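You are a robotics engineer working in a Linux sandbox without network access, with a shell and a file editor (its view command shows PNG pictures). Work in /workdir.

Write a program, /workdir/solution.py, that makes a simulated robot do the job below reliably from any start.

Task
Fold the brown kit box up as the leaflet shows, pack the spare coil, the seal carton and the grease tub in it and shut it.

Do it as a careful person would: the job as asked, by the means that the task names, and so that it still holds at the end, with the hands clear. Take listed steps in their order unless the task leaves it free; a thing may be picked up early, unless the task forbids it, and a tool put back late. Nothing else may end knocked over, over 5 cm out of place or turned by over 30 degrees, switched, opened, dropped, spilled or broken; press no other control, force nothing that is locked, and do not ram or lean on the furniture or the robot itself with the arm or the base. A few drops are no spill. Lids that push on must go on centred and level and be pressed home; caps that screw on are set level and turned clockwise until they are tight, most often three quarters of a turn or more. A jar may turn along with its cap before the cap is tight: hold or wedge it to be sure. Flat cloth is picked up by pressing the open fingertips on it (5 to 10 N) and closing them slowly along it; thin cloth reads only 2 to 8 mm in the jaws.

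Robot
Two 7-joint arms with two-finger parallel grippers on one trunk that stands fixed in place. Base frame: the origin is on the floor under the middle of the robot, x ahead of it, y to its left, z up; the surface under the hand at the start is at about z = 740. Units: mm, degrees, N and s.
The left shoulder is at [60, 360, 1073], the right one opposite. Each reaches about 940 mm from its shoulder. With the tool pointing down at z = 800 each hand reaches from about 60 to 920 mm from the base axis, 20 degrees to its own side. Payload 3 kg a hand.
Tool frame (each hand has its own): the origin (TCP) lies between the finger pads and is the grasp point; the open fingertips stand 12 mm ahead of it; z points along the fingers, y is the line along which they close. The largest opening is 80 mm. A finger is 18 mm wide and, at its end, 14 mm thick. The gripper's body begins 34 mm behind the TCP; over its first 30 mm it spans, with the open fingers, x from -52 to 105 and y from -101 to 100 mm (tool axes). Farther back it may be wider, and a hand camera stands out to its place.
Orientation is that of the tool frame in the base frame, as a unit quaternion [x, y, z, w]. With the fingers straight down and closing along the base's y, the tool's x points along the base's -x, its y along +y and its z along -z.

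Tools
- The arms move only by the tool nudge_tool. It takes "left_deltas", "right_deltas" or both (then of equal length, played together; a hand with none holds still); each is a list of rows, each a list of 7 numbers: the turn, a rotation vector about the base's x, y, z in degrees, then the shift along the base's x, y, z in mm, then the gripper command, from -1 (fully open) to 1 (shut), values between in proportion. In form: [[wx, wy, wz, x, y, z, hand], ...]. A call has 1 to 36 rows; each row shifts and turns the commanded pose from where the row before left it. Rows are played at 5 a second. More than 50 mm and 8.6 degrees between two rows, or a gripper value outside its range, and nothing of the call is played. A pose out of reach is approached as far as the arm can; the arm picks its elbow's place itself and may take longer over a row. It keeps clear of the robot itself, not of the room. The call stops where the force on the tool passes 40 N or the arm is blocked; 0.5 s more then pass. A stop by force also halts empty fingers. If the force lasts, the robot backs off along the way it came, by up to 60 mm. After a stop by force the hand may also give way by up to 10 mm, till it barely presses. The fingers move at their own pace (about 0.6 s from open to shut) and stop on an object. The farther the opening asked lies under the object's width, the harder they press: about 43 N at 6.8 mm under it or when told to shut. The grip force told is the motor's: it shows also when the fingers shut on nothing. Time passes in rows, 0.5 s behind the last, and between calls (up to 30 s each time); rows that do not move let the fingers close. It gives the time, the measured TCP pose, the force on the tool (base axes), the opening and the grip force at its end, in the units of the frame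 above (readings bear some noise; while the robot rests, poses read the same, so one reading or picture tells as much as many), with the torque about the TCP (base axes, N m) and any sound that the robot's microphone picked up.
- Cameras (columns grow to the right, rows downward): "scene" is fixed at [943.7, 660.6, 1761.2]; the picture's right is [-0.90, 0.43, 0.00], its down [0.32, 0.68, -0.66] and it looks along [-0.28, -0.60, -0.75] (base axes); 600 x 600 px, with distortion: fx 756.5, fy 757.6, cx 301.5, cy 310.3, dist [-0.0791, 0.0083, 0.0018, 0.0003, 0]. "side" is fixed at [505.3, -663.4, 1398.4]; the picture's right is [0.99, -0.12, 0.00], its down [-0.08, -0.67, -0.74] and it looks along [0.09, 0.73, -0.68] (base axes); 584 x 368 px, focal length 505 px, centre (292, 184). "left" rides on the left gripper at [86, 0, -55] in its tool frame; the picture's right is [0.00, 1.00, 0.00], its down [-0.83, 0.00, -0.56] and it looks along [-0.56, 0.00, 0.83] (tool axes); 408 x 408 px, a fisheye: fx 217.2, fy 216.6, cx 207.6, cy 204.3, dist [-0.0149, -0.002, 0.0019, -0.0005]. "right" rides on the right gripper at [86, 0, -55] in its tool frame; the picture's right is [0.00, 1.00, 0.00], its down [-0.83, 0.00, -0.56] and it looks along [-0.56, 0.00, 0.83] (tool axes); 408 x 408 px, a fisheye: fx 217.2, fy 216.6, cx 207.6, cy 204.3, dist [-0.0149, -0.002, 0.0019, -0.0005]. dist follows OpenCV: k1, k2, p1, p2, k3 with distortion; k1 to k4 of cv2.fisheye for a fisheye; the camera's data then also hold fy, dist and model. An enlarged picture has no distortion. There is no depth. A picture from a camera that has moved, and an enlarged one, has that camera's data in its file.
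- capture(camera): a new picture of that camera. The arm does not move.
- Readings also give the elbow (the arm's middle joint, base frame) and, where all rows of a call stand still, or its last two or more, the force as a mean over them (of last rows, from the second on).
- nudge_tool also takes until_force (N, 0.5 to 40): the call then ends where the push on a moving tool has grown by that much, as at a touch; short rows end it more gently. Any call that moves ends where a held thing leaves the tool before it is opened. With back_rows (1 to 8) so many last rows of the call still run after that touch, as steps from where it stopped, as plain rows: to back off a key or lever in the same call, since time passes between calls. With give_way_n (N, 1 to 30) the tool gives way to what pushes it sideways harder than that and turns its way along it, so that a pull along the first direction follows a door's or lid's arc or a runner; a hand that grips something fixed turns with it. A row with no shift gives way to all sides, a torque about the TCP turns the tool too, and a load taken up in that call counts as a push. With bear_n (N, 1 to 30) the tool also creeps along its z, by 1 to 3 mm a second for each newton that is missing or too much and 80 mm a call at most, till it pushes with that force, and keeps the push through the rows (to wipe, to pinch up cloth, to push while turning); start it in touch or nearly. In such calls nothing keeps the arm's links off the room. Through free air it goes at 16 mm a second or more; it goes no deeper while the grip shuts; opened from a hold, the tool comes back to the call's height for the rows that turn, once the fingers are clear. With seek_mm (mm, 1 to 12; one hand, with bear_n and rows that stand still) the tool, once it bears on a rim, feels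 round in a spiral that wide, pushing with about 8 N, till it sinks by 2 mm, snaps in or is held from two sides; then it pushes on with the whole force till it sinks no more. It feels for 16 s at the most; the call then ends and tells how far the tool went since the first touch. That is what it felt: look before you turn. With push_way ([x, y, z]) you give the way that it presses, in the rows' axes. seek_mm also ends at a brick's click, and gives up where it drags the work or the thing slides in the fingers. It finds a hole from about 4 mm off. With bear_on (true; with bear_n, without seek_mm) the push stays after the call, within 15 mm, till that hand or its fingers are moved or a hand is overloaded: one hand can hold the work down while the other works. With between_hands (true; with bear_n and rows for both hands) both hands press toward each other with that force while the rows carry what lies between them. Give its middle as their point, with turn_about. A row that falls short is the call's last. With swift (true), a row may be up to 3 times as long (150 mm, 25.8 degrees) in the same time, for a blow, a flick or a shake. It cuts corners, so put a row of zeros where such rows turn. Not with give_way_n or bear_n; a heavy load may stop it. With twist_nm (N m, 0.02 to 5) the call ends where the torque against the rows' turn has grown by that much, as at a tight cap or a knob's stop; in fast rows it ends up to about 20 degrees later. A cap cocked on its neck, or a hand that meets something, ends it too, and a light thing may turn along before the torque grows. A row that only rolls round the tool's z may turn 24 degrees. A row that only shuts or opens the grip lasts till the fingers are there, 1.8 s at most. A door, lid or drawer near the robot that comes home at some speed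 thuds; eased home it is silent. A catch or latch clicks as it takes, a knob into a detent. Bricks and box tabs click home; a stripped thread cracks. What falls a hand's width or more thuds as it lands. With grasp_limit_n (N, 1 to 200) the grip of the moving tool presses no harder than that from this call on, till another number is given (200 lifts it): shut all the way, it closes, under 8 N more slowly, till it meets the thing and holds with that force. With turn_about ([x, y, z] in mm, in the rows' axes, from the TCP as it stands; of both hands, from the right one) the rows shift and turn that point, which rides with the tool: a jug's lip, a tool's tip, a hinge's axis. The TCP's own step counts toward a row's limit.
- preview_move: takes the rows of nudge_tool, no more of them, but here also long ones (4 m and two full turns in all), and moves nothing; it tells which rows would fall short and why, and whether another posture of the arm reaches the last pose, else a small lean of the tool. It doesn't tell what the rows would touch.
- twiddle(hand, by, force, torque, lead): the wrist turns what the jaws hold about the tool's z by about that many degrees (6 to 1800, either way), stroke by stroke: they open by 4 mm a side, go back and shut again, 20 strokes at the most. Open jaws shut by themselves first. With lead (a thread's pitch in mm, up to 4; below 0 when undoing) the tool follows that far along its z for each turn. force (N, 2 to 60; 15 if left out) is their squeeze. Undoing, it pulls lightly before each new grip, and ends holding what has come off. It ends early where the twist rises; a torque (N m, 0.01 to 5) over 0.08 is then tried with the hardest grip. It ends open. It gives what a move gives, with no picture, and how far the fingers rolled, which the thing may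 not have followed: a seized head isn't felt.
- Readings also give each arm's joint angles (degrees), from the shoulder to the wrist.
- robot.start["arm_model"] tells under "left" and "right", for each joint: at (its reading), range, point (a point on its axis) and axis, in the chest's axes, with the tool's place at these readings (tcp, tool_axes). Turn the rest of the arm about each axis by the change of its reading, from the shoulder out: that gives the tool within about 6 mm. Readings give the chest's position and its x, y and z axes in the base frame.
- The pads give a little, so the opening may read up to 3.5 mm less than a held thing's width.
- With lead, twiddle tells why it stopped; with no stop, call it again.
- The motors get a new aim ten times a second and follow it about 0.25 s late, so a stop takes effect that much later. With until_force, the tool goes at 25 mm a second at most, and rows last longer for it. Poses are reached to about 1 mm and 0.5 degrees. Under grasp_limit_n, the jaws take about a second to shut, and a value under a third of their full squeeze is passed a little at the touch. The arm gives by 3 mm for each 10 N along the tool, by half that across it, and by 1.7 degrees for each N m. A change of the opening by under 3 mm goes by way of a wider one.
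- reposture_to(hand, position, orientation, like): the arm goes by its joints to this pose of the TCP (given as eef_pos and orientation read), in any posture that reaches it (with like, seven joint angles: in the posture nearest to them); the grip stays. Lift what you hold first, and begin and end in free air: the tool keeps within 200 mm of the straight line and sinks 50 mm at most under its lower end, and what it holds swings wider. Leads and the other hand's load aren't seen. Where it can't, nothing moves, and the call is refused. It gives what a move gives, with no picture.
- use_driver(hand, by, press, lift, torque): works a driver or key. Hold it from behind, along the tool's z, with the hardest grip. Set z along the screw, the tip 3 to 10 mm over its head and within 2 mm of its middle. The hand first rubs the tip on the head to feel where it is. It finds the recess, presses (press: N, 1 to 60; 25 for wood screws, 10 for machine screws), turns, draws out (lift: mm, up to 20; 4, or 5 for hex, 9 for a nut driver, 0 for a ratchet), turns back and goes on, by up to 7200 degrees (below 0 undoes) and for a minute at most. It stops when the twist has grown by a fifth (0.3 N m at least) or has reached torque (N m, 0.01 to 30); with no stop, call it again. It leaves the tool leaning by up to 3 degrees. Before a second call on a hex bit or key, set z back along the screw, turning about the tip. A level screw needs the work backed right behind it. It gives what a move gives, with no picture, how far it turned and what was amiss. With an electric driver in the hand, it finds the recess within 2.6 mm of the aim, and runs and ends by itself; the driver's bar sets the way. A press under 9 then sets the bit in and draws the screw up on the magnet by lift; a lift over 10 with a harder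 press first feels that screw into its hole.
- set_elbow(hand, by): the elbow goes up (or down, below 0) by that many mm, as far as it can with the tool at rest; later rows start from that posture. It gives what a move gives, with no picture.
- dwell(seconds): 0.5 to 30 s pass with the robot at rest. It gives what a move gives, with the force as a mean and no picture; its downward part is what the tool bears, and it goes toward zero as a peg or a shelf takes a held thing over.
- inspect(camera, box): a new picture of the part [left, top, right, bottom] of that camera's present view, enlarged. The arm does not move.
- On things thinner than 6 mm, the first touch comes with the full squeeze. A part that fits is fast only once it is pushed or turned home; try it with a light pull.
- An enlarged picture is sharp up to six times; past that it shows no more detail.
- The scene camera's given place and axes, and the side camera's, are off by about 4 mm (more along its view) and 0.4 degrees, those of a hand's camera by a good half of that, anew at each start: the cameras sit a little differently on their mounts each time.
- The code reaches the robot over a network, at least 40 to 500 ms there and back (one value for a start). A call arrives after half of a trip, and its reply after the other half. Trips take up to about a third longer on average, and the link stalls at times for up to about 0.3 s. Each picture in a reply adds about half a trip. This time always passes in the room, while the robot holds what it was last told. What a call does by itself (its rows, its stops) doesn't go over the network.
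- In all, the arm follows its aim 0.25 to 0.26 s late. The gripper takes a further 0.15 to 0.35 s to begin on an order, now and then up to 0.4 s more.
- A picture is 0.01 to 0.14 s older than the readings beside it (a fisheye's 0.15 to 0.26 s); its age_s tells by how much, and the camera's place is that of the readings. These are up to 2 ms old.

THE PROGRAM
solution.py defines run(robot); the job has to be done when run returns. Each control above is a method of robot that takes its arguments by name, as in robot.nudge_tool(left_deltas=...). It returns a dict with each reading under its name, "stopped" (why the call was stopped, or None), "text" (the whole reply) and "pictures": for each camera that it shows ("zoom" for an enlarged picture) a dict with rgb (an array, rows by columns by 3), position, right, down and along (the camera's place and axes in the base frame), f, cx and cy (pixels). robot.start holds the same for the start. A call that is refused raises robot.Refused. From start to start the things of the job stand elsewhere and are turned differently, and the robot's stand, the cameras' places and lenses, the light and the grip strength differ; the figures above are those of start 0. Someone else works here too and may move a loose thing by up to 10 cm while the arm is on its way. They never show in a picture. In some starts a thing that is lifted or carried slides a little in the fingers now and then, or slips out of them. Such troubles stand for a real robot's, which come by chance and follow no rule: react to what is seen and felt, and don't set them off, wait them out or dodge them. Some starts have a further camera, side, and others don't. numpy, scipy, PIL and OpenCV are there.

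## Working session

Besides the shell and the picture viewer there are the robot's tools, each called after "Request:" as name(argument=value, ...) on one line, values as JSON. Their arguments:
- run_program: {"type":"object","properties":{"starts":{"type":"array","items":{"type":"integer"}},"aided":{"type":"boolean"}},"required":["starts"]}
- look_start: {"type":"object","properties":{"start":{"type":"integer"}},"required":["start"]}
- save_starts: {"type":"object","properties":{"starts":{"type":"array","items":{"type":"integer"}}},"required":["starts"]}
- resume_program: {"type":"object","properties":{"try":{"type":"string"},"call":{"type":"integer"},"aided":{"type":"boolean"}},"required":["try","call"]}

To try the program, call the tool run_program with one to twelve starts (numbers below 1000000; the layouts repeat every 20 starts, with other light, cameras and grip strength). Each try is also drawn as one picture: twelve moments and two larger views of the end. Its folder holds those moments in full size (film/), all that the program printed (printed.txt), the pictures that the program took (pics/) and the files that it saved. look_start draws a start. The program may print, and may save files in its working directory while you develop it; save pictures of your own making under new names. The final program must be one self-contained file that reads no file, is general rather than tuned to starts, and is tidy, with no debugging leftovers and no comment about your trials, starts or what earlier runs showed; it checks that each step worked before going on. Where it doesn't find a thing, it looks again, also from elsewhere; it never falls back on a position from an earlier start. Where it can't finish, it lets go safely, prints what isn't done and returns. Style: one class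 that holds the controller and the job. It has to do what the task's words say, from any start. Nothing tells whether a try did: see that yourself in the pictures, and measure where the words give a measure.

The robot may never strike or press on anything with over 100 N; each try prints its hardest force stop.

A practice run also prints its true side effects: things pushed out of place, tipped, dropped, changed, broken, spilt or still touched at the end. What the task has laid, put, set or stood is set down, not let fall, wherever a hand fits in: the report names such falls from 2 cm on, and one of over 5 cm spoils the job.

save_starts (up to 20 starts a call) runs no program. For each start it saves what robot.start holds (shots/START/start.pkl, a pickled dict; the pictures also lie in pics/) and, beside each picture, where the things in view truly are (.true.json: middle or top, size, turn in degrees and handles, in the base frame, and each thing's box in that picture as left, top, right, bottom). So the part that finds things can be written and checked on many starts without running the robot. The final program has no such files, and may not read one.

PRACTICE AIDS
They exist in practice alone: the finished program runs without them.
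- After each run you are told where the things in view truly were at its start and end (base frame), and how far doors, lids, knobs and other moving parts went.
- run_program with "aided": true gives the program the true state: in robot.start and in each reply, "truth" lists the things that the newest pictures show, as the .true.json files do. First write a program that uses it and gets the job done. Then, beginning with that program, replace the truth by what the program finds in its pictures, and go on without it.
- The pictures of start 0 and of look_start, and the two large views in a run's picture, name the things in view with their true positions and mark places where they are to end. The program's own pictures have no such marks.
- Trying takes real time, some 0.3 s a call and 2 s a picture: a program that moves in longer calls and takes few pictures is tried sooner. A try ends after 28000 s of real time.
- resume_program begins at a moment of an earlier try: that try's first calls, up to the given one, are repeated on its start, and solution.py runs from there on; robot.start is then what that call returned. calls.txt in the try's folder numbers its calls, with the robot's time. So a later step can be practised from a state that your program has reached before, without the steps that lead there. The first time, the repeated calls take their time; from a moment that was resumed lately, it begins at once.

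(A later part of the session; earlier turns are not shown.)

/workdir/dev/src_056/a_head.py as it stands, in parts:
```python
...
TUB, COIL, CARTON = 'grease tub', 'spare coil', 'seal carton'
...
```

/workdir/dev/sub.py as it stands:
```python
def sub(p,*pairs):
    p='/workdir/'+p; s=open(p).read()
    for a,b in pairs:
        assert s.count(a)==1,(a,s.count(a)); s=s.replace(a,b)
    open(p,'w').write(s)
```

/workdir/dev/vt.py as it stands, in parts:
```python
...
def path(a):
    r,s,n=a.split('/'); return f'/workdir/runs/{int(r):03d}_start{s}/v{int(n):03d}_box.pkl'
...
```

View /tmp/m.png

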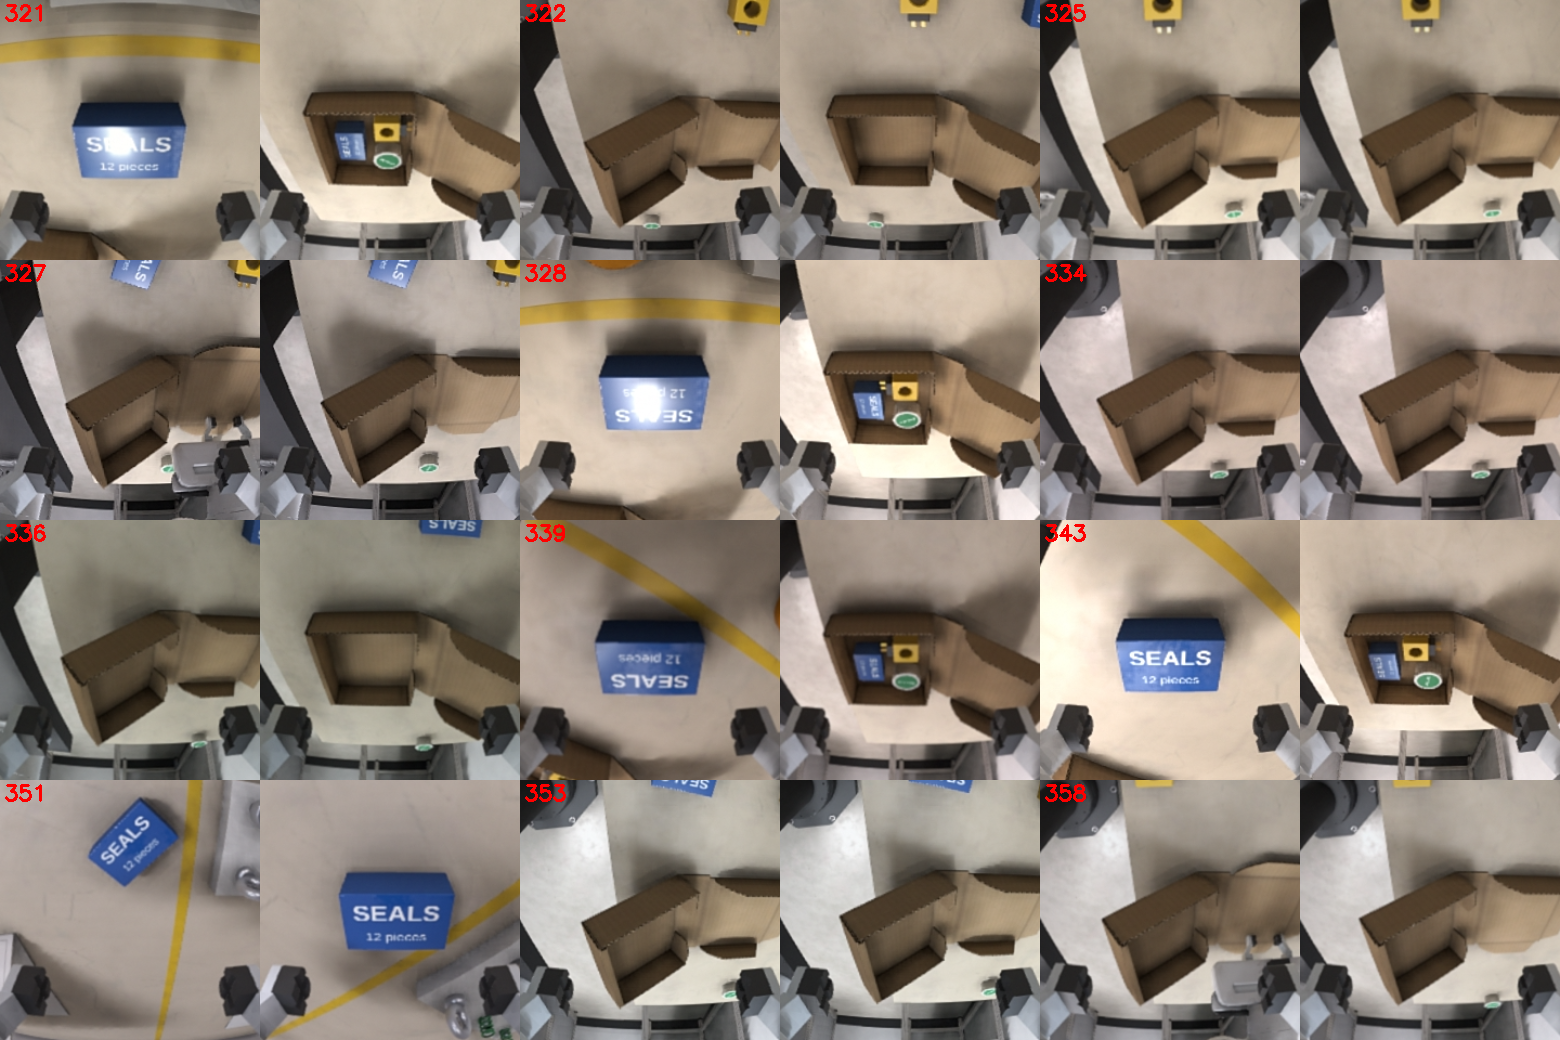

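```bash
cd /workdir; cat src/b_motion.py
```

```text
class KitBoxJob:
    """The controller and the job. A blocked move raises InterruptedError; giving up, RuntimeError."""

    def __init__(self, robot):
        self.robot = robot
        self.reading = robot.start
        self.clicks = 0
        self.aim = {}
        self.opening = {hand: 80 for hand in HANDS}
        self.things = {}
        self.set_frame((500, 0), 0)
        self.fold = dict.fromkeys(PANELS, 0.0)
        self.unsure = set()
        self.pushes = {}
        self.mount = {hand: np.zeros(6) for hand in HANDS}
        self.table_colour = {}
        self.limits = {}
        self.carrier = None
        self.pressed = False
        self.tries = Counter()
        for hand in HANDS:
            self.take_aim(hand)

    # ---------------------------------------------------------------- moving the hands

    def set_frame(self, middle, yaw):
        """Notes where the box lies, and with it the things that are packed."""
        packed = {thing: self.in_box(thing) for thing in self.things if self.is_packed(thing)}
        self.origin = np.array([middle[0], middle[1], TABLE_Z])
        self.yaw = wrap(yaw)
        self.axes = turn(Z, yaw)
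        self.things.update({thing: self.origin[:2] + self.axes[:2, :2] @ spot for thing, spot in packed.items()})

    def local(self, hand_pose):
        """A pose in the base frame, told in the box frame."""
        position, rotation, opening = hand_pose
        return self.axes.T @ (position - self.origin), self.axes.T @ rotation, opening

    def measured(self, hand):
        return (np.array(self.reading[hand + '_eef_pos']),
                Rotation.from_quat(self.reading[hand + '_orientation']).as_matrix())

    def where(self, hand, on=TIP):
        position, rotation, _ = self.local((*self.measured(hand), 0))
        return position + rotation @ np.asarray(on, float)

    def force(self, hand):
        return self.axes.T @ self.reading[hand + '_force']

    def width(self, hand):
        return self.reading[hand + '_gripper_width']

    def shifted(self, hand, shift=(0, 0, 0), opening=None):
        position, rotation, was = self.local((*self.aim[hand], self.opening[hand]))
        return position + shift, rotation, was if opening is None else opening

    def take_aim(self, hand, trust=1.0):
        """Draws the remembered aim toward the measured pose, allowing for the arm's give."""
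        position, rotation = self.measured(hand)
        load = rotation.T @ self.reading[hand + '_force']
        loaded = np.linalg.norm(load) > 2.5
        if trust == 1:
            self.aim[hand] = position - loaded * rotation @ (load * [.15, .15, .3]), rotation
        elif not loaded:
            old_position, old_rotation = self.aim[hand]
            twist = Rotation.from_matrix(rotation @ old_rotation.T).as_rotvec()
            self.aim[hand] = (old_position + trust * (position - old_position),
                              Rotation.from_rotvec(trust * twist).as_matrix() @ old_rotation)

    def move(self, goals, step=40, swing=8, still=0, **options):
        """Leads each hand through its poses. False tells that a touch ended the move early."""
        goals = {hand: goal if isinstance(goal, list) else [goal] for hand, goal in goals.items()}
        rows = {hand: [] for hand in goals}
        aim = dict(self.aim)
        for k in range(max(map(len, goals.values()))):
            legs, count = {}, 1
            for hand, poses in goals.items():
                position, rotation, self.opening[hand] = poses[min(k, len(poses) - 1)]
                position, rotation = self.origin + self.axes @ position, self.axes @ rotation
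                twist = np.degrees(Rotation.from_matrix(rotation @ aim[hand][1].T).as_rotvec())
                shift = position - aim[hand][0]
                legs[hand], aim[hand] = np.r_[twist, shift], (position, rotation)
                count = max(count, int(np.ceil(max(np.linalg.norm(twist) / swing,
                                                   np.linalg.norm(shift) / step))))
            for hand, leg in legs.items():
                rows[hand] += [[*(leg / count).tolist(), float(1 - self.opening[hand] / 40)]] * count
        for own in rows.values():
            own += [[0] * 6 + own[-1][6:]] * still
        for first in range(0, len(own), 36):
            self.reading = self.robot.nudge_tool(
                **{hand + '_deltas': rows[hand][first:first + 36] for hand in goals}, **options)
            text, stop = self.reading['text'], self.reading['stopped'] or ''
            self.clicks += sum(line.count('click') for line in text.splitlines() if 'heard' in line)
            if stop or 'out of reach' in text:
                for hand in goals:
                    self.take_aim(hand)
                if 'as was asked' in stop or 'held thing' in stop:
                    return False
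                raise InterruptedError(stop or 'out of reach')
        for hand in goals:
            self.aim[hand] = aim[hand]
            lengths = [length for length in np.linalg.norm(np.array(rows[hand])[:, 3:6], axis=1) if length]
            slack = 7 + .35 * np.linalg.norm(self.force(hand)) + .15 * sum(lengths[-1:])
            if np.linalg.norm(aim[hand][0] - self.measured(hand)[0]) > slack:
                self.take_aim(hand)
                raise InterruptedError('a hand falls short')
            if lengths:
                self.take_aim(hand, .6 if len(lengths) > 1 and max(lengths[-3:]) < 2.6 else .2)
        return True

    def go(self, hand, poses, **options):
        return self.move({hand: poses}, **options)

    def grip(self, hand, opening, still=4, **options):
        return self.go(hand, self.shifted(hand, opening=opening), still=still, **options)

    def wait(self, seconds):
        self.reading = self.robot.dwell(seconds=seconds)

    def wrist(self, hand, rotation):
        """Splits a rotation into a lean and a yaw that lies within the wrist's range."""
        rotation = self.axes @ rotation
        axis = np.cross(Z, -rotation[:, 2])
        size = np.linalg.norm(axis)
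        lean = axis / (size + 1e-12) * np.arctan2(size, -rotation[2, 2])
        x, y, _ = Rotation.from_rotvec(-lean).apply(rotation[:, 0])
        middle = -57 * SIDE[hand]
        return lean, middle + wrap(np.degrees(np.arctan2(y, x)) + 180 - middle)

    def route(self, hand, goal, height):
        """Poses that lead up to a height and across, to above the goal."""
        start = self.shifted(hand)
        (lean0, yaw0), (lean1, yaw1) = self.wrist(hand, start[1]), self.wrist(hand, goal[1])
        first, last = (np.r_[end[0][:2], max(height, end[0][2])] for end in (start, goal))
        poses = [(first, *start[1:])] if start[0][2] < height - 1 else []
        count = 1 + int(max(abs(yaw1 - yaw0) / 7.5, np.linalg.norm(last - first) / 42,
                            np.degrees(np.linalg.norm(lean1 - lean0)) / 3))
        for k in np.linspace(0, 1, count + 1)[1:]:
            lean = Rotation.from_rotvec(lean0 + k * (lean1 - lean0)).as_matrix()
            rotation = self.axes.T @ lean @ turn(Z, yaw0 + k * (yaw1 - yaw0)) @ DOWN
            poses.append((first + k * (last - first), rotation, goal[2]))
        return poses

    def travel(self, goals, height=110, **options):
        """Goes across at a height, and down to the goal only when the fingers are at their opening."""
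        self.move({hand: self.route(hand, goal, height) for hand, goal in goals.items()},
                  step=45, swing=8.5, **options)
        for hand, (_, _, opening) in goals.items():
            if hand != self.carrier and abs(self.width(hand) - opening) > 3:
                self.grip(hand, opening, 6, grasp_limit_n=200)
        if any(position[2] < height for position, _, _ in goals.values()):
            self.move(goals, step=25, **options)

    def rise(self, hand, height=100):
        """Lifts a hand straight up, gently at first."""
        rest = max(18, height - self.shifted(hand)[0][2])
        self.go(hand, [self.shifted(hand, k * Z) for k in (2, 4, 7, 11, 18, rest)])

    def park(self, *hands):
        self.travel({hand: self.local(pose((450, 330 * SIDE[hand], TABLE_Z + 210),
                                           posture(90 * SIDE[hand]), 80)) for hand in hands}, 190)

    def creep(self, hand, way, force, most, gain=.16):
        """Pushes in small steps till the force is there; tells whether it came."""
        self.grip(hand, None, 1)
        while most > 0:
            felt = -self.force(hand) @ way
            if felt > .88 * force:
                return True
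            step = np.clip((force - felt) * gain, .3, 2)
            self.go(hand, self.shifted(hand, step * way), step=.55, still=2)
            most -= step
        return False

    def skim(self, hand):
        """Brings the fingertips to just above the table, without touching it."""
        for _ in range(6):
            gap = self.where(hand)[2] - 9 * abs(self.measured(hand)[1][2, 0])
            if .8 < gap < 1.5:
                return
            self.go(hand, self.shifted(hand, .85 * (1.15 - gap) * Z), step=.8, still=2)

    def bear(self, hands, force):
        """Lowers hands that stand just above the card till each presses on it with this force."""
        for _ in range(9):
            missing = {hand: force - self.force(hand)[2] for hand in hands}
            if max(map(abs, missing.values())) < 2:
                break
            self.move({hand: self.shifted(hand, -np.clip(.33 * missing[hand], -2, 4) * Z) for hand in hands},
                      step=1.5, still=2)
        if any(self.force(hand)[2] < force / 2 or self.where(hand)[2] > 12 for hand in hands):
            raise InterruptedError('a hand does not rest on the card')

    def hold_down(self, hand, spot, rotation, opening, force=22):
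        """Sets the fingertips on the card and leaves them pressing there."""
        self.travel({hand: standing(np.r_[spot, 12], rotation, opening)}, 100)
        self.go(hand, standing(np.r_[spot, 4], rotation, opening), step=2, still=2)
        self.bear([hand], force)

    def pinch(self, hand, least, most, force=200):
        """Shuts the fingers on something of a known thickness."""
        self.grip(hand, 0, 5, grasp_limit_n=force)
        for _ in range(10):
            if self.width(hand) < most:
                break
            self.grip(hand, 0, 10)
        if not least < self.width(hand) < most:
            raise InterruptedError('the fingers do not hold what they should')

    def touch_down(self, hand):
        """Lowers a hand till it, or the thing in it, meets something; tells the height of its fingertips."""
        self.go(hand, self.shifted(hand, (-2 - self.where(hand)[2]) * Z), step=3, until_force=3)
        return self.where(hand)[2]

    def let_go(self, hand):
        self.grip(hand, min(80, self.width(hand) + 10))
        self.carrier = None

    def release(self, hand, height):
        """Lets go and lifts the hand if it is low."""
        if hand == self.carrier:
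            self.touch_down(hand)
            self.let_go(hand)
        if self.opening[hand] == 0 and self.width(hand) > 1.5:
            self.grip(hand, min(80, self.width(hand) + 20))
            self.go(hand, self.shifted(hand, -50 * self.shifted(hand)[1][:, 2]), step=8)
        if self.shifted(hand)[0][2] < height - 3:
            self.rise(hand, height)

    def by_load(self):
        return sorted(HANDS, key=lambda hand: self.force(hand)[2])

    def elbow_aside(self, hand):
        """How far the elbow has strayed from the upright plane through shoulder and wrist."""
        shoulder = np.add(self.robot.start['chest position'], self.robot.start['arm_model'][hand]['point'][0])
        position, rotation = self.measured(hand)
        normal = np.cross(position - 200 * rotation[:, 2] - shoulder, Z)
        return abs((self.reading[hand + '_elbow'] - shoulder) @ normal) / np.linalg.norm(normal)

    def reset_arm(self, hand):
        with suppress(self.robot.Refused):
            self.reading = self.robot.reposture_to(
                hand=hand, position=[480, 280 * SIDE[hand], TABLE_Z + 260], orientation=[0, 1, 0, 0],
                like=self.robot.start[hand + '_joint angles'])
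        self.take_aim(hand)

    def recover(self):
        """After a blocked move: frees the hands and brings the arms back to their first posture."""
        for height in (110, 110, 200, 200):
            for hand in self.by_load():
                with suppress(InterruptedError):
                    self.release(hand, height)
        for hand in HANDS:
            if self.where(hand)[2] > 90:
                self.reset_arm(hand)
```

```bash
cd /workdir/runs; for s in 325 327; do echo == $s; awk '$1>560 && $1<830' 057_start$s/log.txt | cut -c1-230; done; echo == 334; awk '$1>690 && $1<800' 057_start334/log.txt | cut -c1-230; echo == 358; awk '$1>740 && $1<900' 057_start358/log.txt | cut -c1-230
```

```text
== 325
565 lift_edge:786 | fw=4 | d2,-1,-0 L-1,2,21 R-3,-2,0
568 lift_edge:786 | fw=9 iw=5 wt=5 | d2,-1,-0 L-0,2,20 R-3,0,-0
570 lift_edge:786 | fw=-0 iw=0 wt=0 | d3,-1,-0 L0,3,20
603 raise_front:900 | wt=13 | d4,-1,1 L2,2,20
616    v22 n2 1.00 d1,0,0 fw=-2/-0 wt=10/13 iw=4/-2
616 ## raise the front wall AGAIN @438,-60,-0 sw-2,-1 | | d1,0,0 
646 !m raise_front:899 stopped in row 4 (right hand): F at 40 N (the readings are from after the stop); the commanded pose is now the measured one[-175.  -51.    2.]sw13,-2 | | d1,0,0 L-1,1,3
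664    v23 n2 1.00 d1,-0,0 fw=-1/1 wt=12/13 iw=4/-0
664 ## raise the front wall AGAIN @439,-60,-0 sw-0,1 | | d1,-0,0 
711 raise_front:900 | fw=29 iw=12 wt=39 | d3,-0,0 L-1,0,20
714 raise_front:902 | fw=10 iw=0 wt=17 | d3,-0,0 L-0,-0,19
724    v24 n2 1.00 d1,-0,0 fw=7/10 wt=14/17 iw=5/0
724 ## lock the front wall @440,-60,-0 sw-0,-1 | | d1,-0,0 
734 square_sides:870 | ls=92 rs=92 | d1,-0,0 L-1,6,0 R0,-5,0
750    v25 n1 0.86 d1,0,0
765 roll_front:927 | fw=42 iw=9 wt=36 | d2,1,0 L-2,-1,1 R-0,-1,18
776 roll_front:928 | fw=88 iw=36 lfe=89 rfe=89 wt=97 | d2,2,0 L7,-2,5 R-2,-1,19
780 roll_front:929 | iw=50 | d2,2,0 L2,1,5 R-1,-1,19
782 roll_front:930 | iw=41 | d-8,1,0 
789 roll_front:932 | iw=47 | d-9,1,0 L-1,0,3
791 roll_front:933 | iw=71 wt=88 | d-5,1,0 
793 roll_front:934 | iw=108 wt=72 | d2,1,0 
801 press_front:946 | iw=105 wt=75 | d2,0,0 L-2,5,20
803 press_front:946 | iw=101 wt=80 | d2,0,0 L-4,3,21
805 press_front:946 | | d2,0,0 L-5,5,28 heard: click, click
== 327
592 lift_edge:786 | fw=3 | d3,-1,0 L0,2,22 R-4,-1,0
594 lift_edge:786 | fw=8 iw=5 wt=6 | d4,-1,0 L-0,2,23 R-4,-1,0
596 lift_edge:786 | fw=12 iw=9 wt=10 | d4,-1,0 L0,2,22 R-5,-2,1
598 lift_edge:786 | fw=1 iw=-0 wt=-0 | d4,-1,0 L-1,2,22
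624 !m raise_front:899 stopped in row 4 (right hand): F at 40 N (the readings are from after the stop); the commanded pose is now the measured one[-174.  -52.    2.]sw8,14 | | d4,0,0 L-2,0,6
642    v25 n2 1.00 d1,-0,-0 fw=-1/1 wt=1/-0 iw=1/-0
642 ## raise the front wall AGAIN @446,-16,2 sw-0,-0 | | d1,-0,-0 
684 lift_edge:786 | fw=5 | d3,-0,-0 L0,2,19 R-4,-3,1
686 lift_edge:786 | fw=10 iw=4 wt=5 | d4,-0,-0 L0,2,19 R-5,-1,-0
688 lift_edge:786 | fw=14 iw=8 wt=8 | d4,-0,-0 L1,2,18 R-5,-1,-0
690 lift_edge:786 | fw=1 iw=-0 wt=-0 | d4,-0,-0 L1,2,19
731 raise_front:900 | wt=12 | d5,-1,1 L2,2,19
742    v26 n2 1.00 d2,0,-0 fw=-0/2 wt=12/12 iw=1/-1
742 ## raise the front wall AGAIN @447,-15,3 sw-0,-0 | | d2,0,-0 
771 !m raise_front:899 stopped in row 4 (right hand): F at 40 N (the readings are from after the stop); the commanded pose is now the measured one[-174.  -54.    2.]sw5,20 | | d8,1,1 
789    v27 n2 1.00 d1,0,0 fw=-0/1 wt=12/12 iw=2/-1
789 ## raise the front wall AGAIN @453,-14,4 sw-0,-0 | | d1,0,0 
== 334
694 roll_front:928 | fw=88 iw=33 wt=98 | d1,1,0 L7,-0,5 R-3,-0,20
696 roll_front:929 | iw=48 | d1,1,0 L3,-1,3 R-2,-0,20
699 roll_front:930 | iw=41 | d-9,1,0 
706 roll_front:932 | iw=46 | d-10,-0,0 L-1,0,3
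708 roll_front:933 | iw=70 wt=91 | d-4,1,-1 
711 roll_front:934 | iw=109 wt=72 | d2,1,0 L-0,0,3
718 press_front:946 | iw=106 wt=75 | d2,-0,0 L-1,2,17
720 press_front:946 | iw=100 wt=81 | d2,-0,0 L-3,4,24 heard: click, click
744 press_front:951 | iw=96 wt=85 | d2,1,0 L1,-1,4 R-3,-2,20
746 press_front:951 | rfe=90 | d2,1,0 L2,-1,4 R-4,-3,26
750 press_front:951 | iw=92 wt=88 | d2,1,0 L2,-0,3 R-5,-3,31
756 !m release:417 stopped in row 1 (left hand): F at 40 N (the readings are from after the stop); the commanded pose is now the measured one[-64.  42.   3.]sw9,-16 | | d2,1,0 
770    v23 n2 1.00 d-1,-0,1 fw=90/89 wt=92/88 iw=90/92 lfe=93/90 rfe=93/90
770 ## fold the back wall @507,0,0 sw1,1 | | d-1,-0,1 
794 fold_back_wall:988 | fl=84 lbe=89 rbe=89 | d5,0,0 L0,-0,3
== 358
766 lift_edge:786 | fw=4 wt=3 | d3,-1,1 L1,2,19 R-4,-2,1
768 lift_edge:786 | fw=8 iw=6 wt=7 | d3,-1,1 L1,3,19 R-6,-4,0
770 lift_edge:786 | fw=13 wt=9 | d4,-1,1 L2,2,19 R-4,-2,-1
771 lift_edge:786 | fw=19 iw=11 wt=12 | d4,-1,1 L2,2,18 R-4,1,0
771 ~g lift_edge:786 right [24, 16, 99] [-158.  -52.   49.] sw3,5
773 lift_edge:786 | fw=4 iw=-1 wt=-1 | d4,-1,1 L2,1,19
773 ~g lift_edge:786 right [20, 12, 99] [-151.  -50.   60.] sw3,4
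775 ~g lift_edge:789 right [99, 16, 99] [-180.  -51.   60.] sw3,4
802 raise_front:900 | fw=26 iw=14 wt=40 | d4,-1,1 L2,2,18 R-3,-0,1
802 ~g raise_front:900 right [12, 12, 99] [-128.  -53.   67.] sw3,4
805 raise_front:902 | fw=7 iw=0 wt=17 | d4,-1,1 L3,1,18
805 ~g raise_front:902 right [99, 20, 99] [-183.  -53.   66.] sw3,4
806 ~g release:420 right [99, 16, 99] [-182.  -53.   98.] sw3,2
812    v31 n2 1.00 d1,-0,0 fw=7/7 wt=13/17 iw=5/0
812 ## lock the front wall @559,-5,-2 sw-0,1 | | d1,-0,0 
820 square_sides:870 | ls=92 rs=92 | d-0,-0,0 L-0,3,0 R-1,-3,-0
837 !m bear:381 a hand falls short[163. -19.   5.]sw2,15 | | d3,1,0 R-3,-2,20
837 !! a hand falls short w=0.3,77.9 | | d3,1,0 R-3,-2,20
858    v32 n2 1.00 d-0,0,0
858 ## lock the front wall AGAIN @560,-5,-2 sw2,2 | | d-0,0,0 
883    v33 n1 0.86 d0,0,-0
898 roll_front:927 | fl=3 fw=40 iw=10 wt=39 | d1,1,-0 L-3,-1,1 R-1,-1,18
```

```bash
cd /workdir; cat dev/e.py; cat dev/build.sh; ls runs/057_start322/pics | wc -l; ls runs/056_start300/pics | wc -l
```

```text
def run(robot): launch(Trace, robot)
#!/bin/bash
# usage: build.sh [dev files...] ; final program when none are given
cd /workdir; cat src/*.py > solution.py
[ $# -gt 0 ] && cat dev/trace.py "$@" >> solution.py
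python3 -m py_compile solution.py
156
152
```

```bash
cd /workdir/runs; sed -n '897,901p' 057_start325/solution.py; awk -F'[ .:]' '{print}' 057_start325/calls.txt | grep -n "" | sed -n '1,3p' | cut -c1-300; grep -n -i "40 N\|stopped" 057_start325/calls.txt | cut -c1-300 | head
```

```text
        self.go('right', at(length + 4, 5.5), step=1.5, still=1)
        self.skim('right')
        self.creep('right', U, 5, 14, .25)
        self.go('right', [at(length * cos(fold) - 1, max(1.5, length * sin(fold) - 16))
                          for fold in range(15, 61, 5)], step=3, still=2)
1:1 4.0 s nudge_tool
2:2 4.2 s capture
3:3 4.5 s capture
```

```bash
cd /workdir; cat src/a_head.py src/a_model.py; cat src/c_vision.py
```

```text
"""Folds the kit box as its leaflet shows, packs the coil, the carton and the tub, and shuts it.

Hand poses are (position, rotation, opening) in the box frame: its origin lies on the table under
the middle of the box's floor, u points to the lid, v to the left and z up. Units: mm, degrees, N.
"""
from collections import Counter
from contextlib import suppress
from functools import partial

import cv2
import numpy as np
from scipy.spatial.transform import Rotation

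TABLE_Z = 740.0
HANDS = ('left', 'right')
SIDE = {'left': 1, 'right': -1}
OTHER = {'left': 'right', 'right': 'left'}
U, V, Z = np.eye(3)
DOWN = np.diag([-1.0, 1.0, -1.0])
TIP = (0, 0, 12)            # middle of the fingertips, in the tool frame
HALF = 1.4                  # half the thickness of the card
CARD_WARMTH = .22           # by how much log(red / blue) of the card exceeds that of the table
SHADE_WARMTH = .09          # by how much it grows in shade, as log(green) falls by one
WING, FLAP = 94, 60         # the angles at which wings and flap are to rest before the lid is shut
GRID = np.mgrid[60:1100:4., -600:560:4.].transpose(1, 2, 0)
TUB, COIL, CARTON = 'grease tub', 'spare coil', 'seal carton'
SIZE = {TUB: (44, 44, 27), COIL: (44, 36, 28), CARTON: (60, 40, 26)}
PLACE = {TUB: (32, -32), COIL: (32, 36), CARTON: (-24, 0)}
FOOTPRINT = {TUB: (22, 22), COIL: (26, 18), CARTON: (20, 30)}     # half extents along u and v when packed
ENDS = {'back': 1, 'front': -1}
FRONT = ('front wall', 'wall top', 'inner wall')
HINGED = ('floor', 'back wall', 'lid', 'flap')      # these still swing once the tray is locked


def cos(angle):
    return np.cos(np.radians(angle))


def sin(angle):
    return np.sin(np.radians(angle))


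def wrap(angle, period=360):
    return (angle + period / 2) % period - period / 2


def turn(axis, angle):
    return Rotation.from_rotvec(np.radians(angle) * np.asarray(axis, float)).as_matrix()


def level(angle):
    """Unit vector in the table's plane."""
    return cos(angle) * U + sin(angle) * V


def steep(angle):
    """Unit vector that rises by this angle from u."""
    return cos(angle) * U + sin(angle) * Z


def posture(camera, lean=0, way=0):
    """Fingers down, the camera toward one direction and the hand leaning toward another."""
    return turn(np.cross(Z, level(way)), lean) @ turn(Z, camera + 180) @ DOWN


def pose(point, rotation, opening=0, on=TIP):
    """The pose that puts the tool's point `on` at `point`."""
    return np.asarray(point, float) - rotation @ np.asarray(on, float), rotation, opening


def foremost(rotation, way, width=13):
    """The point of the fingertips that lies farthest along a direction."""
    x, y, _ = np.clip(6 * rotation.T @ way, -1, 1)
    return 9 * x, width * y, 12


def standing(point, rotation, opening=0):
    """The pose whose lowest fingertip corner is at the height of `point`."""
    rise = 9 * abs(rotation[2, 0]) + (opening / 2 + 13) * abs(rotation[2, 1])
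    return pose(point + rise * Z, rotation, opening)


def reared(hand_pose, angle):
    """A pose carried along with the tray as it tips up about the crease of the back wall."""
    position, rotation, opening = hand_pose
    hinge, tip = 69 * U + HALF * Z, turn(V, angle)
    return hinge + tip @ (position - hinge), tip @ rotation, opening


def mirrored(*corners):
    return [*corners, *((u, -v) for u, v in corners[::-1])]


def blank_panels():
    """For each panel: the panel it hangs on, the way it leads from their crease, and its flat outline,
    whose first corner lies on that crease. Floor and back wall both rise from the table."""
    panels = {
        'floor': (None, 180, mirrored((69, 81.5), (-69, 81.5))),
        'front wall': ('floor', 180, mirrored((-69, 83), (-112.5, 83))),
        'wall top': ('front wall', 180, mirrored((-112.5, 79), (-118.6, 79))),
        'inner wall': ('wall top', 180, mirrored((-118.6, 79), (-160.3, 76), (-160.3, 63), (-162.7, 60),
                                                 (-162.7, 30), (-160.3, 27))),
        'back wall': (None, 0, mirrored((69, 82), (112.5, 82))),
        'lid': ('back wall', 0, mirrored((112.5, 77.5), (240.5, 77.5))),
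        'flap': ('lid', 0, mirrored((240.5, 74.5), (275.2, 60.3)))}
    for hand, side in SIDE.items():
        for part, parent, way, outline in (
                ('side', 'floor', 90, [(-66, 81.5), (-66, 125), (66, 125), (66, 81.5)]),
                ('front ear', hand + ' side', 180,
                 [(-66, 85.5), (-121.5, 85.5), (-121.5, 113), (-101, 123.5), (-66, 123.5)]),
                ('back ear', hand + ' side', 0, [(66, 85.5), (116.5, 85.5), (116.5, 113), (97, 123), (66, 123)]),
                ('wing', 'lid', 90, [(118, 77.5), (128, 94), (142, 105.5), (158, 112.5), (220, 112.3), (234, 77.5)])):
            panels[f'{hand} {part}'] = parent, way * side, [(u, v * side) for u, v in outline]
    return panels


def rim_points():
    """Points along the edges of each panel. Each comes four times: in place, moved along its edge,
    moved out of its panel, and moved to the card's face."""
    rims = {}
    for name, (_, _, outline) in PANELS.items():
        corners = np.c_[outline, np.full(len(outline), HALF)]
        rims[name] = []
        for first, second in zip(corners, np.roll(corners, -1, axis=0)):
            length = np.linalg.norm(second - first)
            along, count = (second - first) / length, 1 + int(length / 5)
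            out = np.cross(along, Z) * np.sign(np.cross(along, Z) @ (first - corners.mean(axis=0)))
            rims[name] += [first + (k + .5) / count * length * along + [0 * Z, along, out, HALF * Z]
                           for k in range(count)]
    return {name: np.array(points) for name, points in rims.items()}


PANELS = blank_panels()
RIMS = rim_points()
PARTS = {name: np.repeat(list(RIMS), list(map(len, RIMS.values()))) == name for name in PANELS}


def folded(shape):
    """The rim points in the base frame. A shape holds the floor's x, y and yaw, then the folds."""
    frames = {None: (turn(Z, shape[2]), np.r_[shape[:2], TABLE_Z])}
    for (name, (parent, way, outline)), angle in zip(PANELS.items(), shape[3:]):
        (axes, origin), crease = frames[parent], np.r_[outline[0], HALF]
        bend = turn(level(way - 90), angle)
        frames[name] = axes @ bend, origin + axes @ (crease - bend @ crease)
    return np.concatenate([RIMS[name] @ frames[name][0].T + frames[name][1] for name in PANELS])


def project(view, points, mount):
    """Pixels of points in a hand's fisheye picture; mount is the camera's shift and turn off its given place."""
    axes = np.array([view['right'], view['down'], view['along']]).T
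    seen = ((points - view['position']) @ axes - mount[:3]) @ turn(mount[3:], 1)
    aside = np.hypot(seen[..., 0], seen[..., 1]) + 1e-9
    angle = np.arctan2(aside, seen[..., 2])
    scale = angle * np.polyval([*view['dist'][::-1], 1], angle ** 2) / aside
    return seen[..., :2] * scale[..., None] * (view['f'], view['fy']) + (view['cx'] - .5, view['cy'] - .5)


def sample(image, pixels):
    """The image's values at a two-dimensional array of pixels; NaN where there is no picture."""
    return cv2.remap(image, pixels.astype(np.float32), None, cv2.INTER_LINEAR, borderValue=np.nan)


def disc(size):
    return cv2.getStructuringElement(cv2.MORPH_ELLIPSE, (size, size))


def is_yellow(warmth, tint):
    return (warmth > .55) & (tint > .27 * warmth)


def is_blue(warmth, tint):
    """Deep blue, or pale blue beside it, as where a lamp glares."""
    deep = np.uint8((warmth < -.5) & (tint < .12))
    return (warmth < -.3) & (cv2.dilate(cv2.erode(deep, disc(3)), disc(35)) > 0)


# How each thing looks: the mean height of its coloured faces, and a test of their warmth and tint.
COLOURS = {COIL: (19, is_yellow),
           CARTON: (19, is_blue),
           TUB: (27, lambda warmth, tint: (tint > .15) & (warmth < -.1))}
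UPTURNED_TUB = 18, lambda warmth, tint: (warmth < -.06) & (warmth > -.45)


def silhouette(size, pixels):
    """The mask that the panels fill, given the pixels of their rim points."""
    mask = np.zeros(size, np.uint8)
    for part in PARTS.values():
        cv2.fillPoly(mask, [np.int32(16 * pixels[part])], 1, shift=4)
    return mask


    # ---------------------------------------------------------------- seeing

    def picture(self, hand):
        return self.prepared(hand, self.robot.capture(camera=hand)['pictures'][hand])

    def prepared(self, hand, picture):
        """Adds maps of how the colour differs from the table's; they are NaN where the open hand is in the way."""
        red, green, blue = np.log(picture['rgb'] + np.float32(4)).transpose(2, 0, 1)
        down, across = np.indices(red.shape)
        down, across = (down - picture['cy']) / picture['f'], abs(across - picture['cx']) / picture['f']
        hidden = (down > .6) | (down > .235) & (across > .31) | (np.hypot(down, across) > 1.03)
        cut = cv2.morphologyEx(green, cv2.MORPH_BLACKHAT, np.ones((5, 5), np.uint8))
        view = dict(picture, hand=hand, warmth=red - blue, tint=green - (red + blue) / 2, light=green, cut=cut)
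        for layer in ('warmth', 'tint', 'cut'):
            view[layer] = np.where(hidden, np.float32('nan'), view[layer])
        if hand not in self.table_colour:
            self.table_colour[hand] = self.commonest_colour(view)
        for layer, table in self.table_colour[hand].items():
            view[layer] -= table
        view['card'] = np.clip((view['warmth'] + SHADE_WARMTH * view['light'].clip(-1.5, 0)) / CARD_WARMTH, 0, 1)
        view['brown'] = np.exp(red) * (1 - np.exp(-view['warmth']))
        return view

    def commonest_colour(self, view):
        """The table's colour, known as the cooler of two common ones that differ as table and card do."""
        seen = {layer: self.seen_on(view, layer, GRID[85:175, 85:195], 0) for layer in ('warmth', 'tint', 'light')}
        levels = np.arange(-.4, .8, .005)
        table, card = (np.array([(abs(seen['warmth'] - at - more) < .025).sum() for at in levels])
                       for more in (0, CARD_WARMTH))
        on_table = abs(seen['warmth'] - levels[(table * card).argmax()]) < .05
        return {layer: np.median(values[on_table]) for layer, values in seen.items()}

    def seen_on(self, view, layer, spots, height):
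        """What a picture shows at these spots of a level plane."""
        points = np.dstack([spots, np.full(spots.shape[:2], TABLE_Z + height)])
        return sample(view[layer], project(view, points, self.mount[view['hand']]))

    def shape(self):
        return np.r_[self.origin[:2], self.yaw, [self.fold[panel] for panel in PANELS]]

    def find_edges(self, view, shape, mount, reach):
        """Pairs the rim points on the box's outline with the nearest edges between card and no card."""
        spot, along, out, face = project(view, folded(shape), mount).transpose(1, 0, 2)
        normal = (along - spot)[:, ::-1] * (1, -1)
        normal *= (np.sign(np.sum(normal * (out - spot), axis=1)) / np.linalg.norm(normal, axis=1))[:, None]
        steps = np.arange(-reach - 1.5, reach + 2, .5)
        thickness = abs(np.sum(normal * (face - spot), axis=1))
        across = spot[:, None] + (thickness[:, None] + steps)[..., None] * normal[:, None]
        covered = sample(silhouette(view['card'].shape, spot).astype(np.float32), across)
        card, brown = sample(view['card'], across), sample(view['brown'], across)
        rim = np.flatnonzero((covered[:, (steps > 1) & (steps < 5)] == 0).all(axis=1) & np.isfinite(card).all(axis=1))
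        drop = (card[rim, :-6] - card[rim, 6:]).clip(0)
        best = (drop - .3 * (steps[3:-3] / reach) ** 2).argmax(axis=1)
        window = abs(np.arange(drop.shape[1]) - best[:, None]) < 6
        near = (brown[rim, 1:-5] - brown[rim, 5:-1]).clip(0) ** 2 * window + 1e-9
        miss = near @ steps[3:-3] / near.sum(axis=1)
        found = drop[np.arange(len(rim)), best] > .35
        return rim, normal[rim], miss, found

    def refine(self, views, shape, spread, mount_spread=np.zeros(6)):
        """Fits the shape and the cameras' mounts to the edges, each within about its spread.
        Tells also what share of the outline was found where the fit has it."""
        first = np.r_[shape, self.mount['left'], self.mount['right']]
        state, spread = first.copy(), np.r_[spread, mount_spread, mount_spread]
        free = np.flatnonzero(spread)

        def mounts(state):
            return dict(zip(HANDS, state[-12:].reshape(2, 6)))

        def offsets(state):
            points = folded(state[:-12])[:, 0]
            return np.concatenate([np.sum(project(view, points[rim], mounts(state)[view['hand']]) * normal, axis=1)
                                   for view, (rim, normal, _, _) in zip(views, edges)])

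        for reach in (12, 9, 6, 4, 3, 3):
            edges = [self.find_edges(view, state[:-12], mounts(state)[view['hand']], reach) for view in views]
            miss, found = (np.concatenate([edge[k] for edge in edges]) for k in (2, 3))
            now = offsets(state)
            slopes = np.array([(offsets(state + .1 * unit) - now) / .1 for unit in np.eye(len(state))[free]]).T
            change = np.zeros(len(free))
            for _ in range(4):
                weights = found / (1 + ((miss - slopes @ change) / (reach / 3)) ** 2) ** 2
                change = np.linalg.solve(slopes.T * weights @ slopes + np.diag(spread[free] ** -2.),
                                         slopes.T * weights @ miss + (first - state)[free] / spread[free] ** 2)
            state[free] += change
        return np.sum(found & (abs(miss) < 1.5)) / max(len(miss), 100), state[:-12], mounts(state)

    def likeness(self, views, shape, ear):
        """How well a shape covers the card, and how well an ear's edges lie on cut edges."""
        total, points = 0, folded(shape)[:, 0]
        for view in views:
            pixels = project(view, points, self.mount[view['hand']])
            total += np.nansum(view['card'][silhouette(view['card'].shape, pixels) > 0] - .5)
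            if ear:
                free = pixels[PARTS[ear]][abs(RIMS[ear][:, 0, 0]) > 67]
                total += 12 * np.nansum(np.sqrt(sample(view['cut'], free[None]).clip(0, .5)))
        return total

    def vary(self, views, shape, k, values, ear=None):
        """The shape with the best of these values for its k-th number."""
        shapes, expected = np.tile(shape, (len(values), 1)), self.shape()[k]
        shapes[:, k] = values
        return max(shapes, key=lambda other: self.likeness(views, other, ear) - .2 * abs(other[k] - expected))

    def swing(self, views, shape, panels):
        """Tries each of these panels at all its angles."""
        for k, panel in enumerate(PANELS, 3):
            if panel in panels and 'ear' in panel:
                shape = self.vary(views, shape, k, range(-60, 94, 3), panel)
            elif panel in panels:
                shape = self.vary(views, shape, k, range(0, 100, 3))
        return shape

    def search(self, views):
        """The place and yaw, anywhere on the table, at which the flat blank covers the most card."""
        card = np.nansum([self.seen_on(view, 'card', GRID, 0) - .5 for view in views], axis=0)
        flat, best = np.zeros(len(PANELS)), []
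        for yaw in range(0, 360, 3):
            blank = silhouette((141, 141), folded(np.r_[0, 0, yaw, flat])[:, 0, 1::-1] / 4 + 70)
            cover = cv2.filter2D(card, -1, np.float32(blank), borderType=cv2.BORDER_CONSTANT)
            best.append((cover.max(), *GRID.reshape(-1, 2)[cover.argmax()], yaw))
        return np.r_[max(best)[1:], flat]

    def fits(self, views):
        """Fits of the box: first as it should be, then as it may be after a shove or a mishap."""
        def spread(panels):
            return np.r_[30, 30, 10, [8 if panel in panels else 3 if self.fold[panel] > 5 else .5 for panel in PANELS]]

        if self.is_flat() and not self.unsure:
            yield self.refine(views, self.search(views), spread(()))
            return
        shape = self.refine(views, self.shape(), spread(self.unsure))[1]
        shape = self.swing(views, np.r_[shape[:3], self.shape()[3:]], self.unsure)
        yield self.refine(views, shape, spread(self.unsure))
        for panels in (self.unsure, self.unsure | set(HINGED if self.is_locked() else ())):
            for shape in (shape, self.shape()):
                for _ in range(3):
                    for k, stride in enumerate((5, 5, 2)):
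                        shape = self.vary(views, shape, k, shape[k] + stride * np.arange(-20, 21))
                    shape = self.swing(views, shape, panels)
                yield self.refine(views, shape, spread(panels))

    def fit_box(self, views):
        """Finds the box and its folds in these pictures; tells whether that worked."""
        best, best_shape = 0, None
        for share, shape, _ in self.fits(views):
            if share > best + .03:
                best, best_shape = share, shape
            if best > .9:
                break
        if best < .6:
            return False
        self.set_frame(best_shape[:2], best_shape[2])
        self.fold, self.unsure = dict(zip(PANELS, best_shape[3:])), set()
        return True

    def find_limits(self, views):
        """The job's part of the table, which reaches from its near and right edges to the yellow line."""
        def rise(profile):
            return np.convolve(np.pad(profile, 4, 'edge'), np.repeat((1, -1), 4), 'same')[4:-4]

        xs, ys = GRID[:, 0, 0], GRID[0, :, 1]
        warmth, tint = np.array([[self.seen_on(view, layer, GRID, 0) for view in views]
                                 for layer in ('warmth', 'tint')])
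        yellow = is_yellow(warmth, tint).any(axis=0) & (ys > 0)
        line = np.convolve(yellow.sum(axis=0), np.ones(3), 'same').argmax()
        along = xs[cv2.erode(np.uint8(yellow[:, line]), np.ones(5)).ravel() > 0]
        if len(along) < 40:
            return False
        table = np.nan_to_num(warmth.clip(-.08, 0) + 2 * tint.clip(-.03, 0), nan=-.14)
        ahead = np.median(table.max(axis=0)[:, abs(ys - ys[line] + 280) < 280], axis=1)
        near = xs[np.argmax(rise(ahead) * (abs(xs - along[0] + 25) < 30))] - 2
        across = np.percentile(table[1::2].max(axis=0)[abs(xs - near - 170) < 150], 70, axis=0)
        right = ys[np.argmax(rise(across) * (ys < ys[line] - 400))] - 2
        self.limits = {'near': near, 'right': right, 'left': ys[line] - 6}
        return True

    def find_thing(self, view, thing, turned_over=False):
        """The middle of a thing in a picture and the direction of its length, or None."""
        near, right, left = (self.limits[edge] for edge in ('near', 'right', 'left'))
        height, has_colour = UPTURNED_TUB if turned_over else COLOURS[thing]
        spots = np.mgrid[near - 30:near + 520:1.5, right - 30:left + 40:1.5].transpose(1, 2, 0)
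        warmth, tint = (self.seen_on(view, layer, spots, height) for layer in ('warmth', 'tint'))
        _, camera_y, camera_z = view['position'] - TABLE_Z * Z
        on_line = abs(camera_y + (spots[..., 1] - camera_y) / (1 - height / camera_z) - left - 6) < 9
        mask = np.uint8(has_colour(warmth, tint) & ~(on_line & (thing == COIL)))
        for operation, size in ((cv2.MORPH_OPEN, 3), (cv2.MORPH_CLOSE, 17), (cv2.MORPH_OPEN, 9)):
            mask = cv2.morphologyEx(mask, operation, disc(size))
        count, labels = cv2.connectedComponents(mask)
        unseen, found = cv2.dilate(np.uint8(np.isnan(warmth)), disc(5)), []
        for blob in (labels == label for label in range(1, count)):
            middle, sides, yaw = cv2.minAreaRect(np.float32(spots[blob]))
            if (min(sides) < SIZE[thing][1] / 2 or max(sides) > SIZE[thing][0] + 35 or unseen[blob].any()
                    or middle[0] < near or not right < middle[1] < left + 15):
                continue
            ways = np.array([level(yaw + 90 * k)[:2] for k in range(4)])
            if thing == COIL:       # its grey plug stands out on one side
                plug = spots[(warmth < -.06) & (np.linalg.norm(spots - middle, axis=2) < 31)]
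                long = np.argmax(ways @ np.sum(plug - middle, axis=0))
            else:
                long = np.argmax(np.std(spots[blob] @ ways.T, axis=0))
            distance = np.linalg.norm(middle - self.things[thing]) if thing in self.things else -blob.sum()
            found.append((distance, *middle, yaw + 90 * long))
        if not found or turned_over and min(found)[0] > 150:
            return None
        return np.array(min(found)[1:3]), min(found)[3]

    def find_things(self, views):
        """Notes where the things are, each as the nearest camera sees it, unless the lid hides them."""
        if self.lid_angle() > 110:
            return
        for thing in SIZE:
            seen = [(np.linalg.norm(found[0] - view['position'][:2]), *found[0])
                    for view in views if (found := self.find_thing(view, thing))]
            if seen:
                self.things[thing] = np.array(min(seen)[1:])

    def expect(self, panel, angle=None):
        """Notes where a panel should have come to rest, for the next look to check."""
        self.fold[panel] = self.fold[panel] if angle is None else angle
        self.unsure.add(panel)

    def views_from(self, goals, height):
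        self.travel(goals, height, still=2)
        return [self.picture(hand) for hand in goals]

    def survey(self):
        """Looks over the whole table, from one place after another, till all of the job is found."""
        views = []
        for x, y in ((480, 200), (620, 180), (400, 270)):
            views += self.views_from({hand: self.local(pose((x, y * SIDE[hand], TABLE_Z + 290),
                                                            posture(90 * SIDE[hand]), 80)) for hand in HANDS}, 290)
            if (self.limits or self.find_limits(views)) and self.fit_box(views):
                self.find_things(views)
                if len(self.things) == len(SIZE):
                    return
        raise RuntimeError('the box, or a thing that goes into it, is not to be found')

    def look(self, *hands):
        """Finds the box and its folds again; with one hand's camera while the other hand holds it down."""
        before = self.origin
        x, y, _ = self.origin + 40 * self.axes[:, 0]
        views = self.views_from({hand: self.local(pose((min(x, 620), y + 170 * SIDE[hand], TABLE_Z + 200),
                                                       posture(90 * SIDE[hand], 10, 90 * SIDE[hand]), 80))
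                                 for hand in hands or HANDS}, 170)
        found = self.fit_box(views)
        if hands:
            if not found or np.linalg.norm(self.origin - before) > 12:
                raise InterruptedError('the box is not where it was')
        elif found:
            self.find_things(views)
        else:
            self.survey()

    def calibrate(self):
        """Learns from the flat blank how the hands' cameras sit on their mounts."""
        views = []
        for u, camera in ((-10, 180), (130, 20)):
            views += self.views_from({hand: pose((u, 170 * SIDE[hand], 200), posture(camera * SIDE[hand]), 80)
                                      for hand in HANDS}, 170)
        share, _, mounts = self.refine(views, self.shape(), np.r_[30, 30, 10, np.zeros(len(PANELS))],
                                       np.repeat((2.5, .3), 3))
        if share > .6:
            self.mount = mounts

    def sight(self, hand, thing, goal):
        """A thing's middle and yaw as the hand sees them from this pose, or None."""
        view, = self.views_from({hand: goal}, goal[0][2])
        found = self.find_thing(view, thing) or thing == TUB and self.find_thing(view, thing, True)
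        if found:
            self.things[thing] = found[0]
        return found

    def locate(self, hand, thing):
        """Looks down on a thing, from elsewhere if it does not show, till it is seen from close by."""
        for camera, height in ((180, 130), (90 * SIDE[hand], 200), (180, 140), (135 * SIDE[hand], 250), (180, 130)):
            spot = self.things[thing]
            found = self.sight(hand, thing, self.local(pose(np.r_[spot, TABLE_Z + height] - 20 * level(camera),
                                                            posture(camera), 80)))
            if found and np.linalg.norm(found[0] - spot) < 35:
                return found
        del self.things[thing]
        self.survey()
        raise InterruptedError('the ' + thing + ' is not where it was')
```

```bash
cd /workdir; cp -r src dev/src_057; python3 - <<'E'
import sys; sys.path.insert(0,'dev')
from sub import sub
sub('src/a_head.py',
("TUB, COIL, CARTON = 'grease tub', 'spare coil', 'seal carton'","COIL, CARTON, TUB = 'spare coil', 'seal carton', 'grease tub'"),
("SIZE = {TUB: (44, 44, 27), COIL: (44, 36, 28), CARTON: (60, 40, 26)}","SIZE = {COIL: (44, 36, 28), CARTON: (60, 40, 26), TUB: (44, 44, 27)}"),
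("PLACE = {TUB: (32, -32), COIL: (32, 36), CARTON: (-24, 0)}","PLACE = {COIL: (32, 36), CARTON: (-24, 0), TUB: (32, -32)}"),
("FOOTPRINT = {TUB: (22, 22), COIL: (26, 18), CARTON: (20, 30)} ","FOOTPRINT = {COIL: (26, 18), CARTON: (20, 30), TUB: (22, 22)} "))
E
diff -r src dev/src_057; dev/build.sh; grep -c "" solution.py; grep -n "Trace\|open(\|truth" solution.py; md5sum solution.py; cp solution.py dev/final_058.py; ls start0/pics
```

```text
diff -r src/a_head.py dev/src_057/a_head.py
26,29c26,29
< COIL, CARTON, TUB = 'spare coil', 'seal carton', 'grease tub'
< SIZE = {COIL: (44, 36, 28), CARTON: (60, 40, 26), TUB: (44, 44, 27)}
< PLACE = {COIL: (32, 36), CARTON: (-24, 0), TUB: (32, -32)}
< FOOTPRINT = {COIL: (26, 18), CARTON: (20, 30), TUB: (22, 22)}     # half extents along u and v when packed
---
> TUB, COIL, CARTON = 'grease tub', 'spare coil', 'seal carton'
> SIZE = {TUB: (44, 44, 27), COIL: (44, 36, 28), CARTON: (60, 40, 26)}
> PLACE = {TUB: (32, -32), COIL: (32, 36), CARTON: (-24, 0)}
> FOOTPRINT = {TUB: (22, 22), COIL: (26, 18), CARTON: (20, 30)}     # half extents along u and v when packed
1333
ed0260e0d01c2eda523368a4579a244e  solution.py
000_left.json
000_left.png
000_right.json
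000_right.png
000_scene.json
000_scene.png
000_side.json
000_side.png
```

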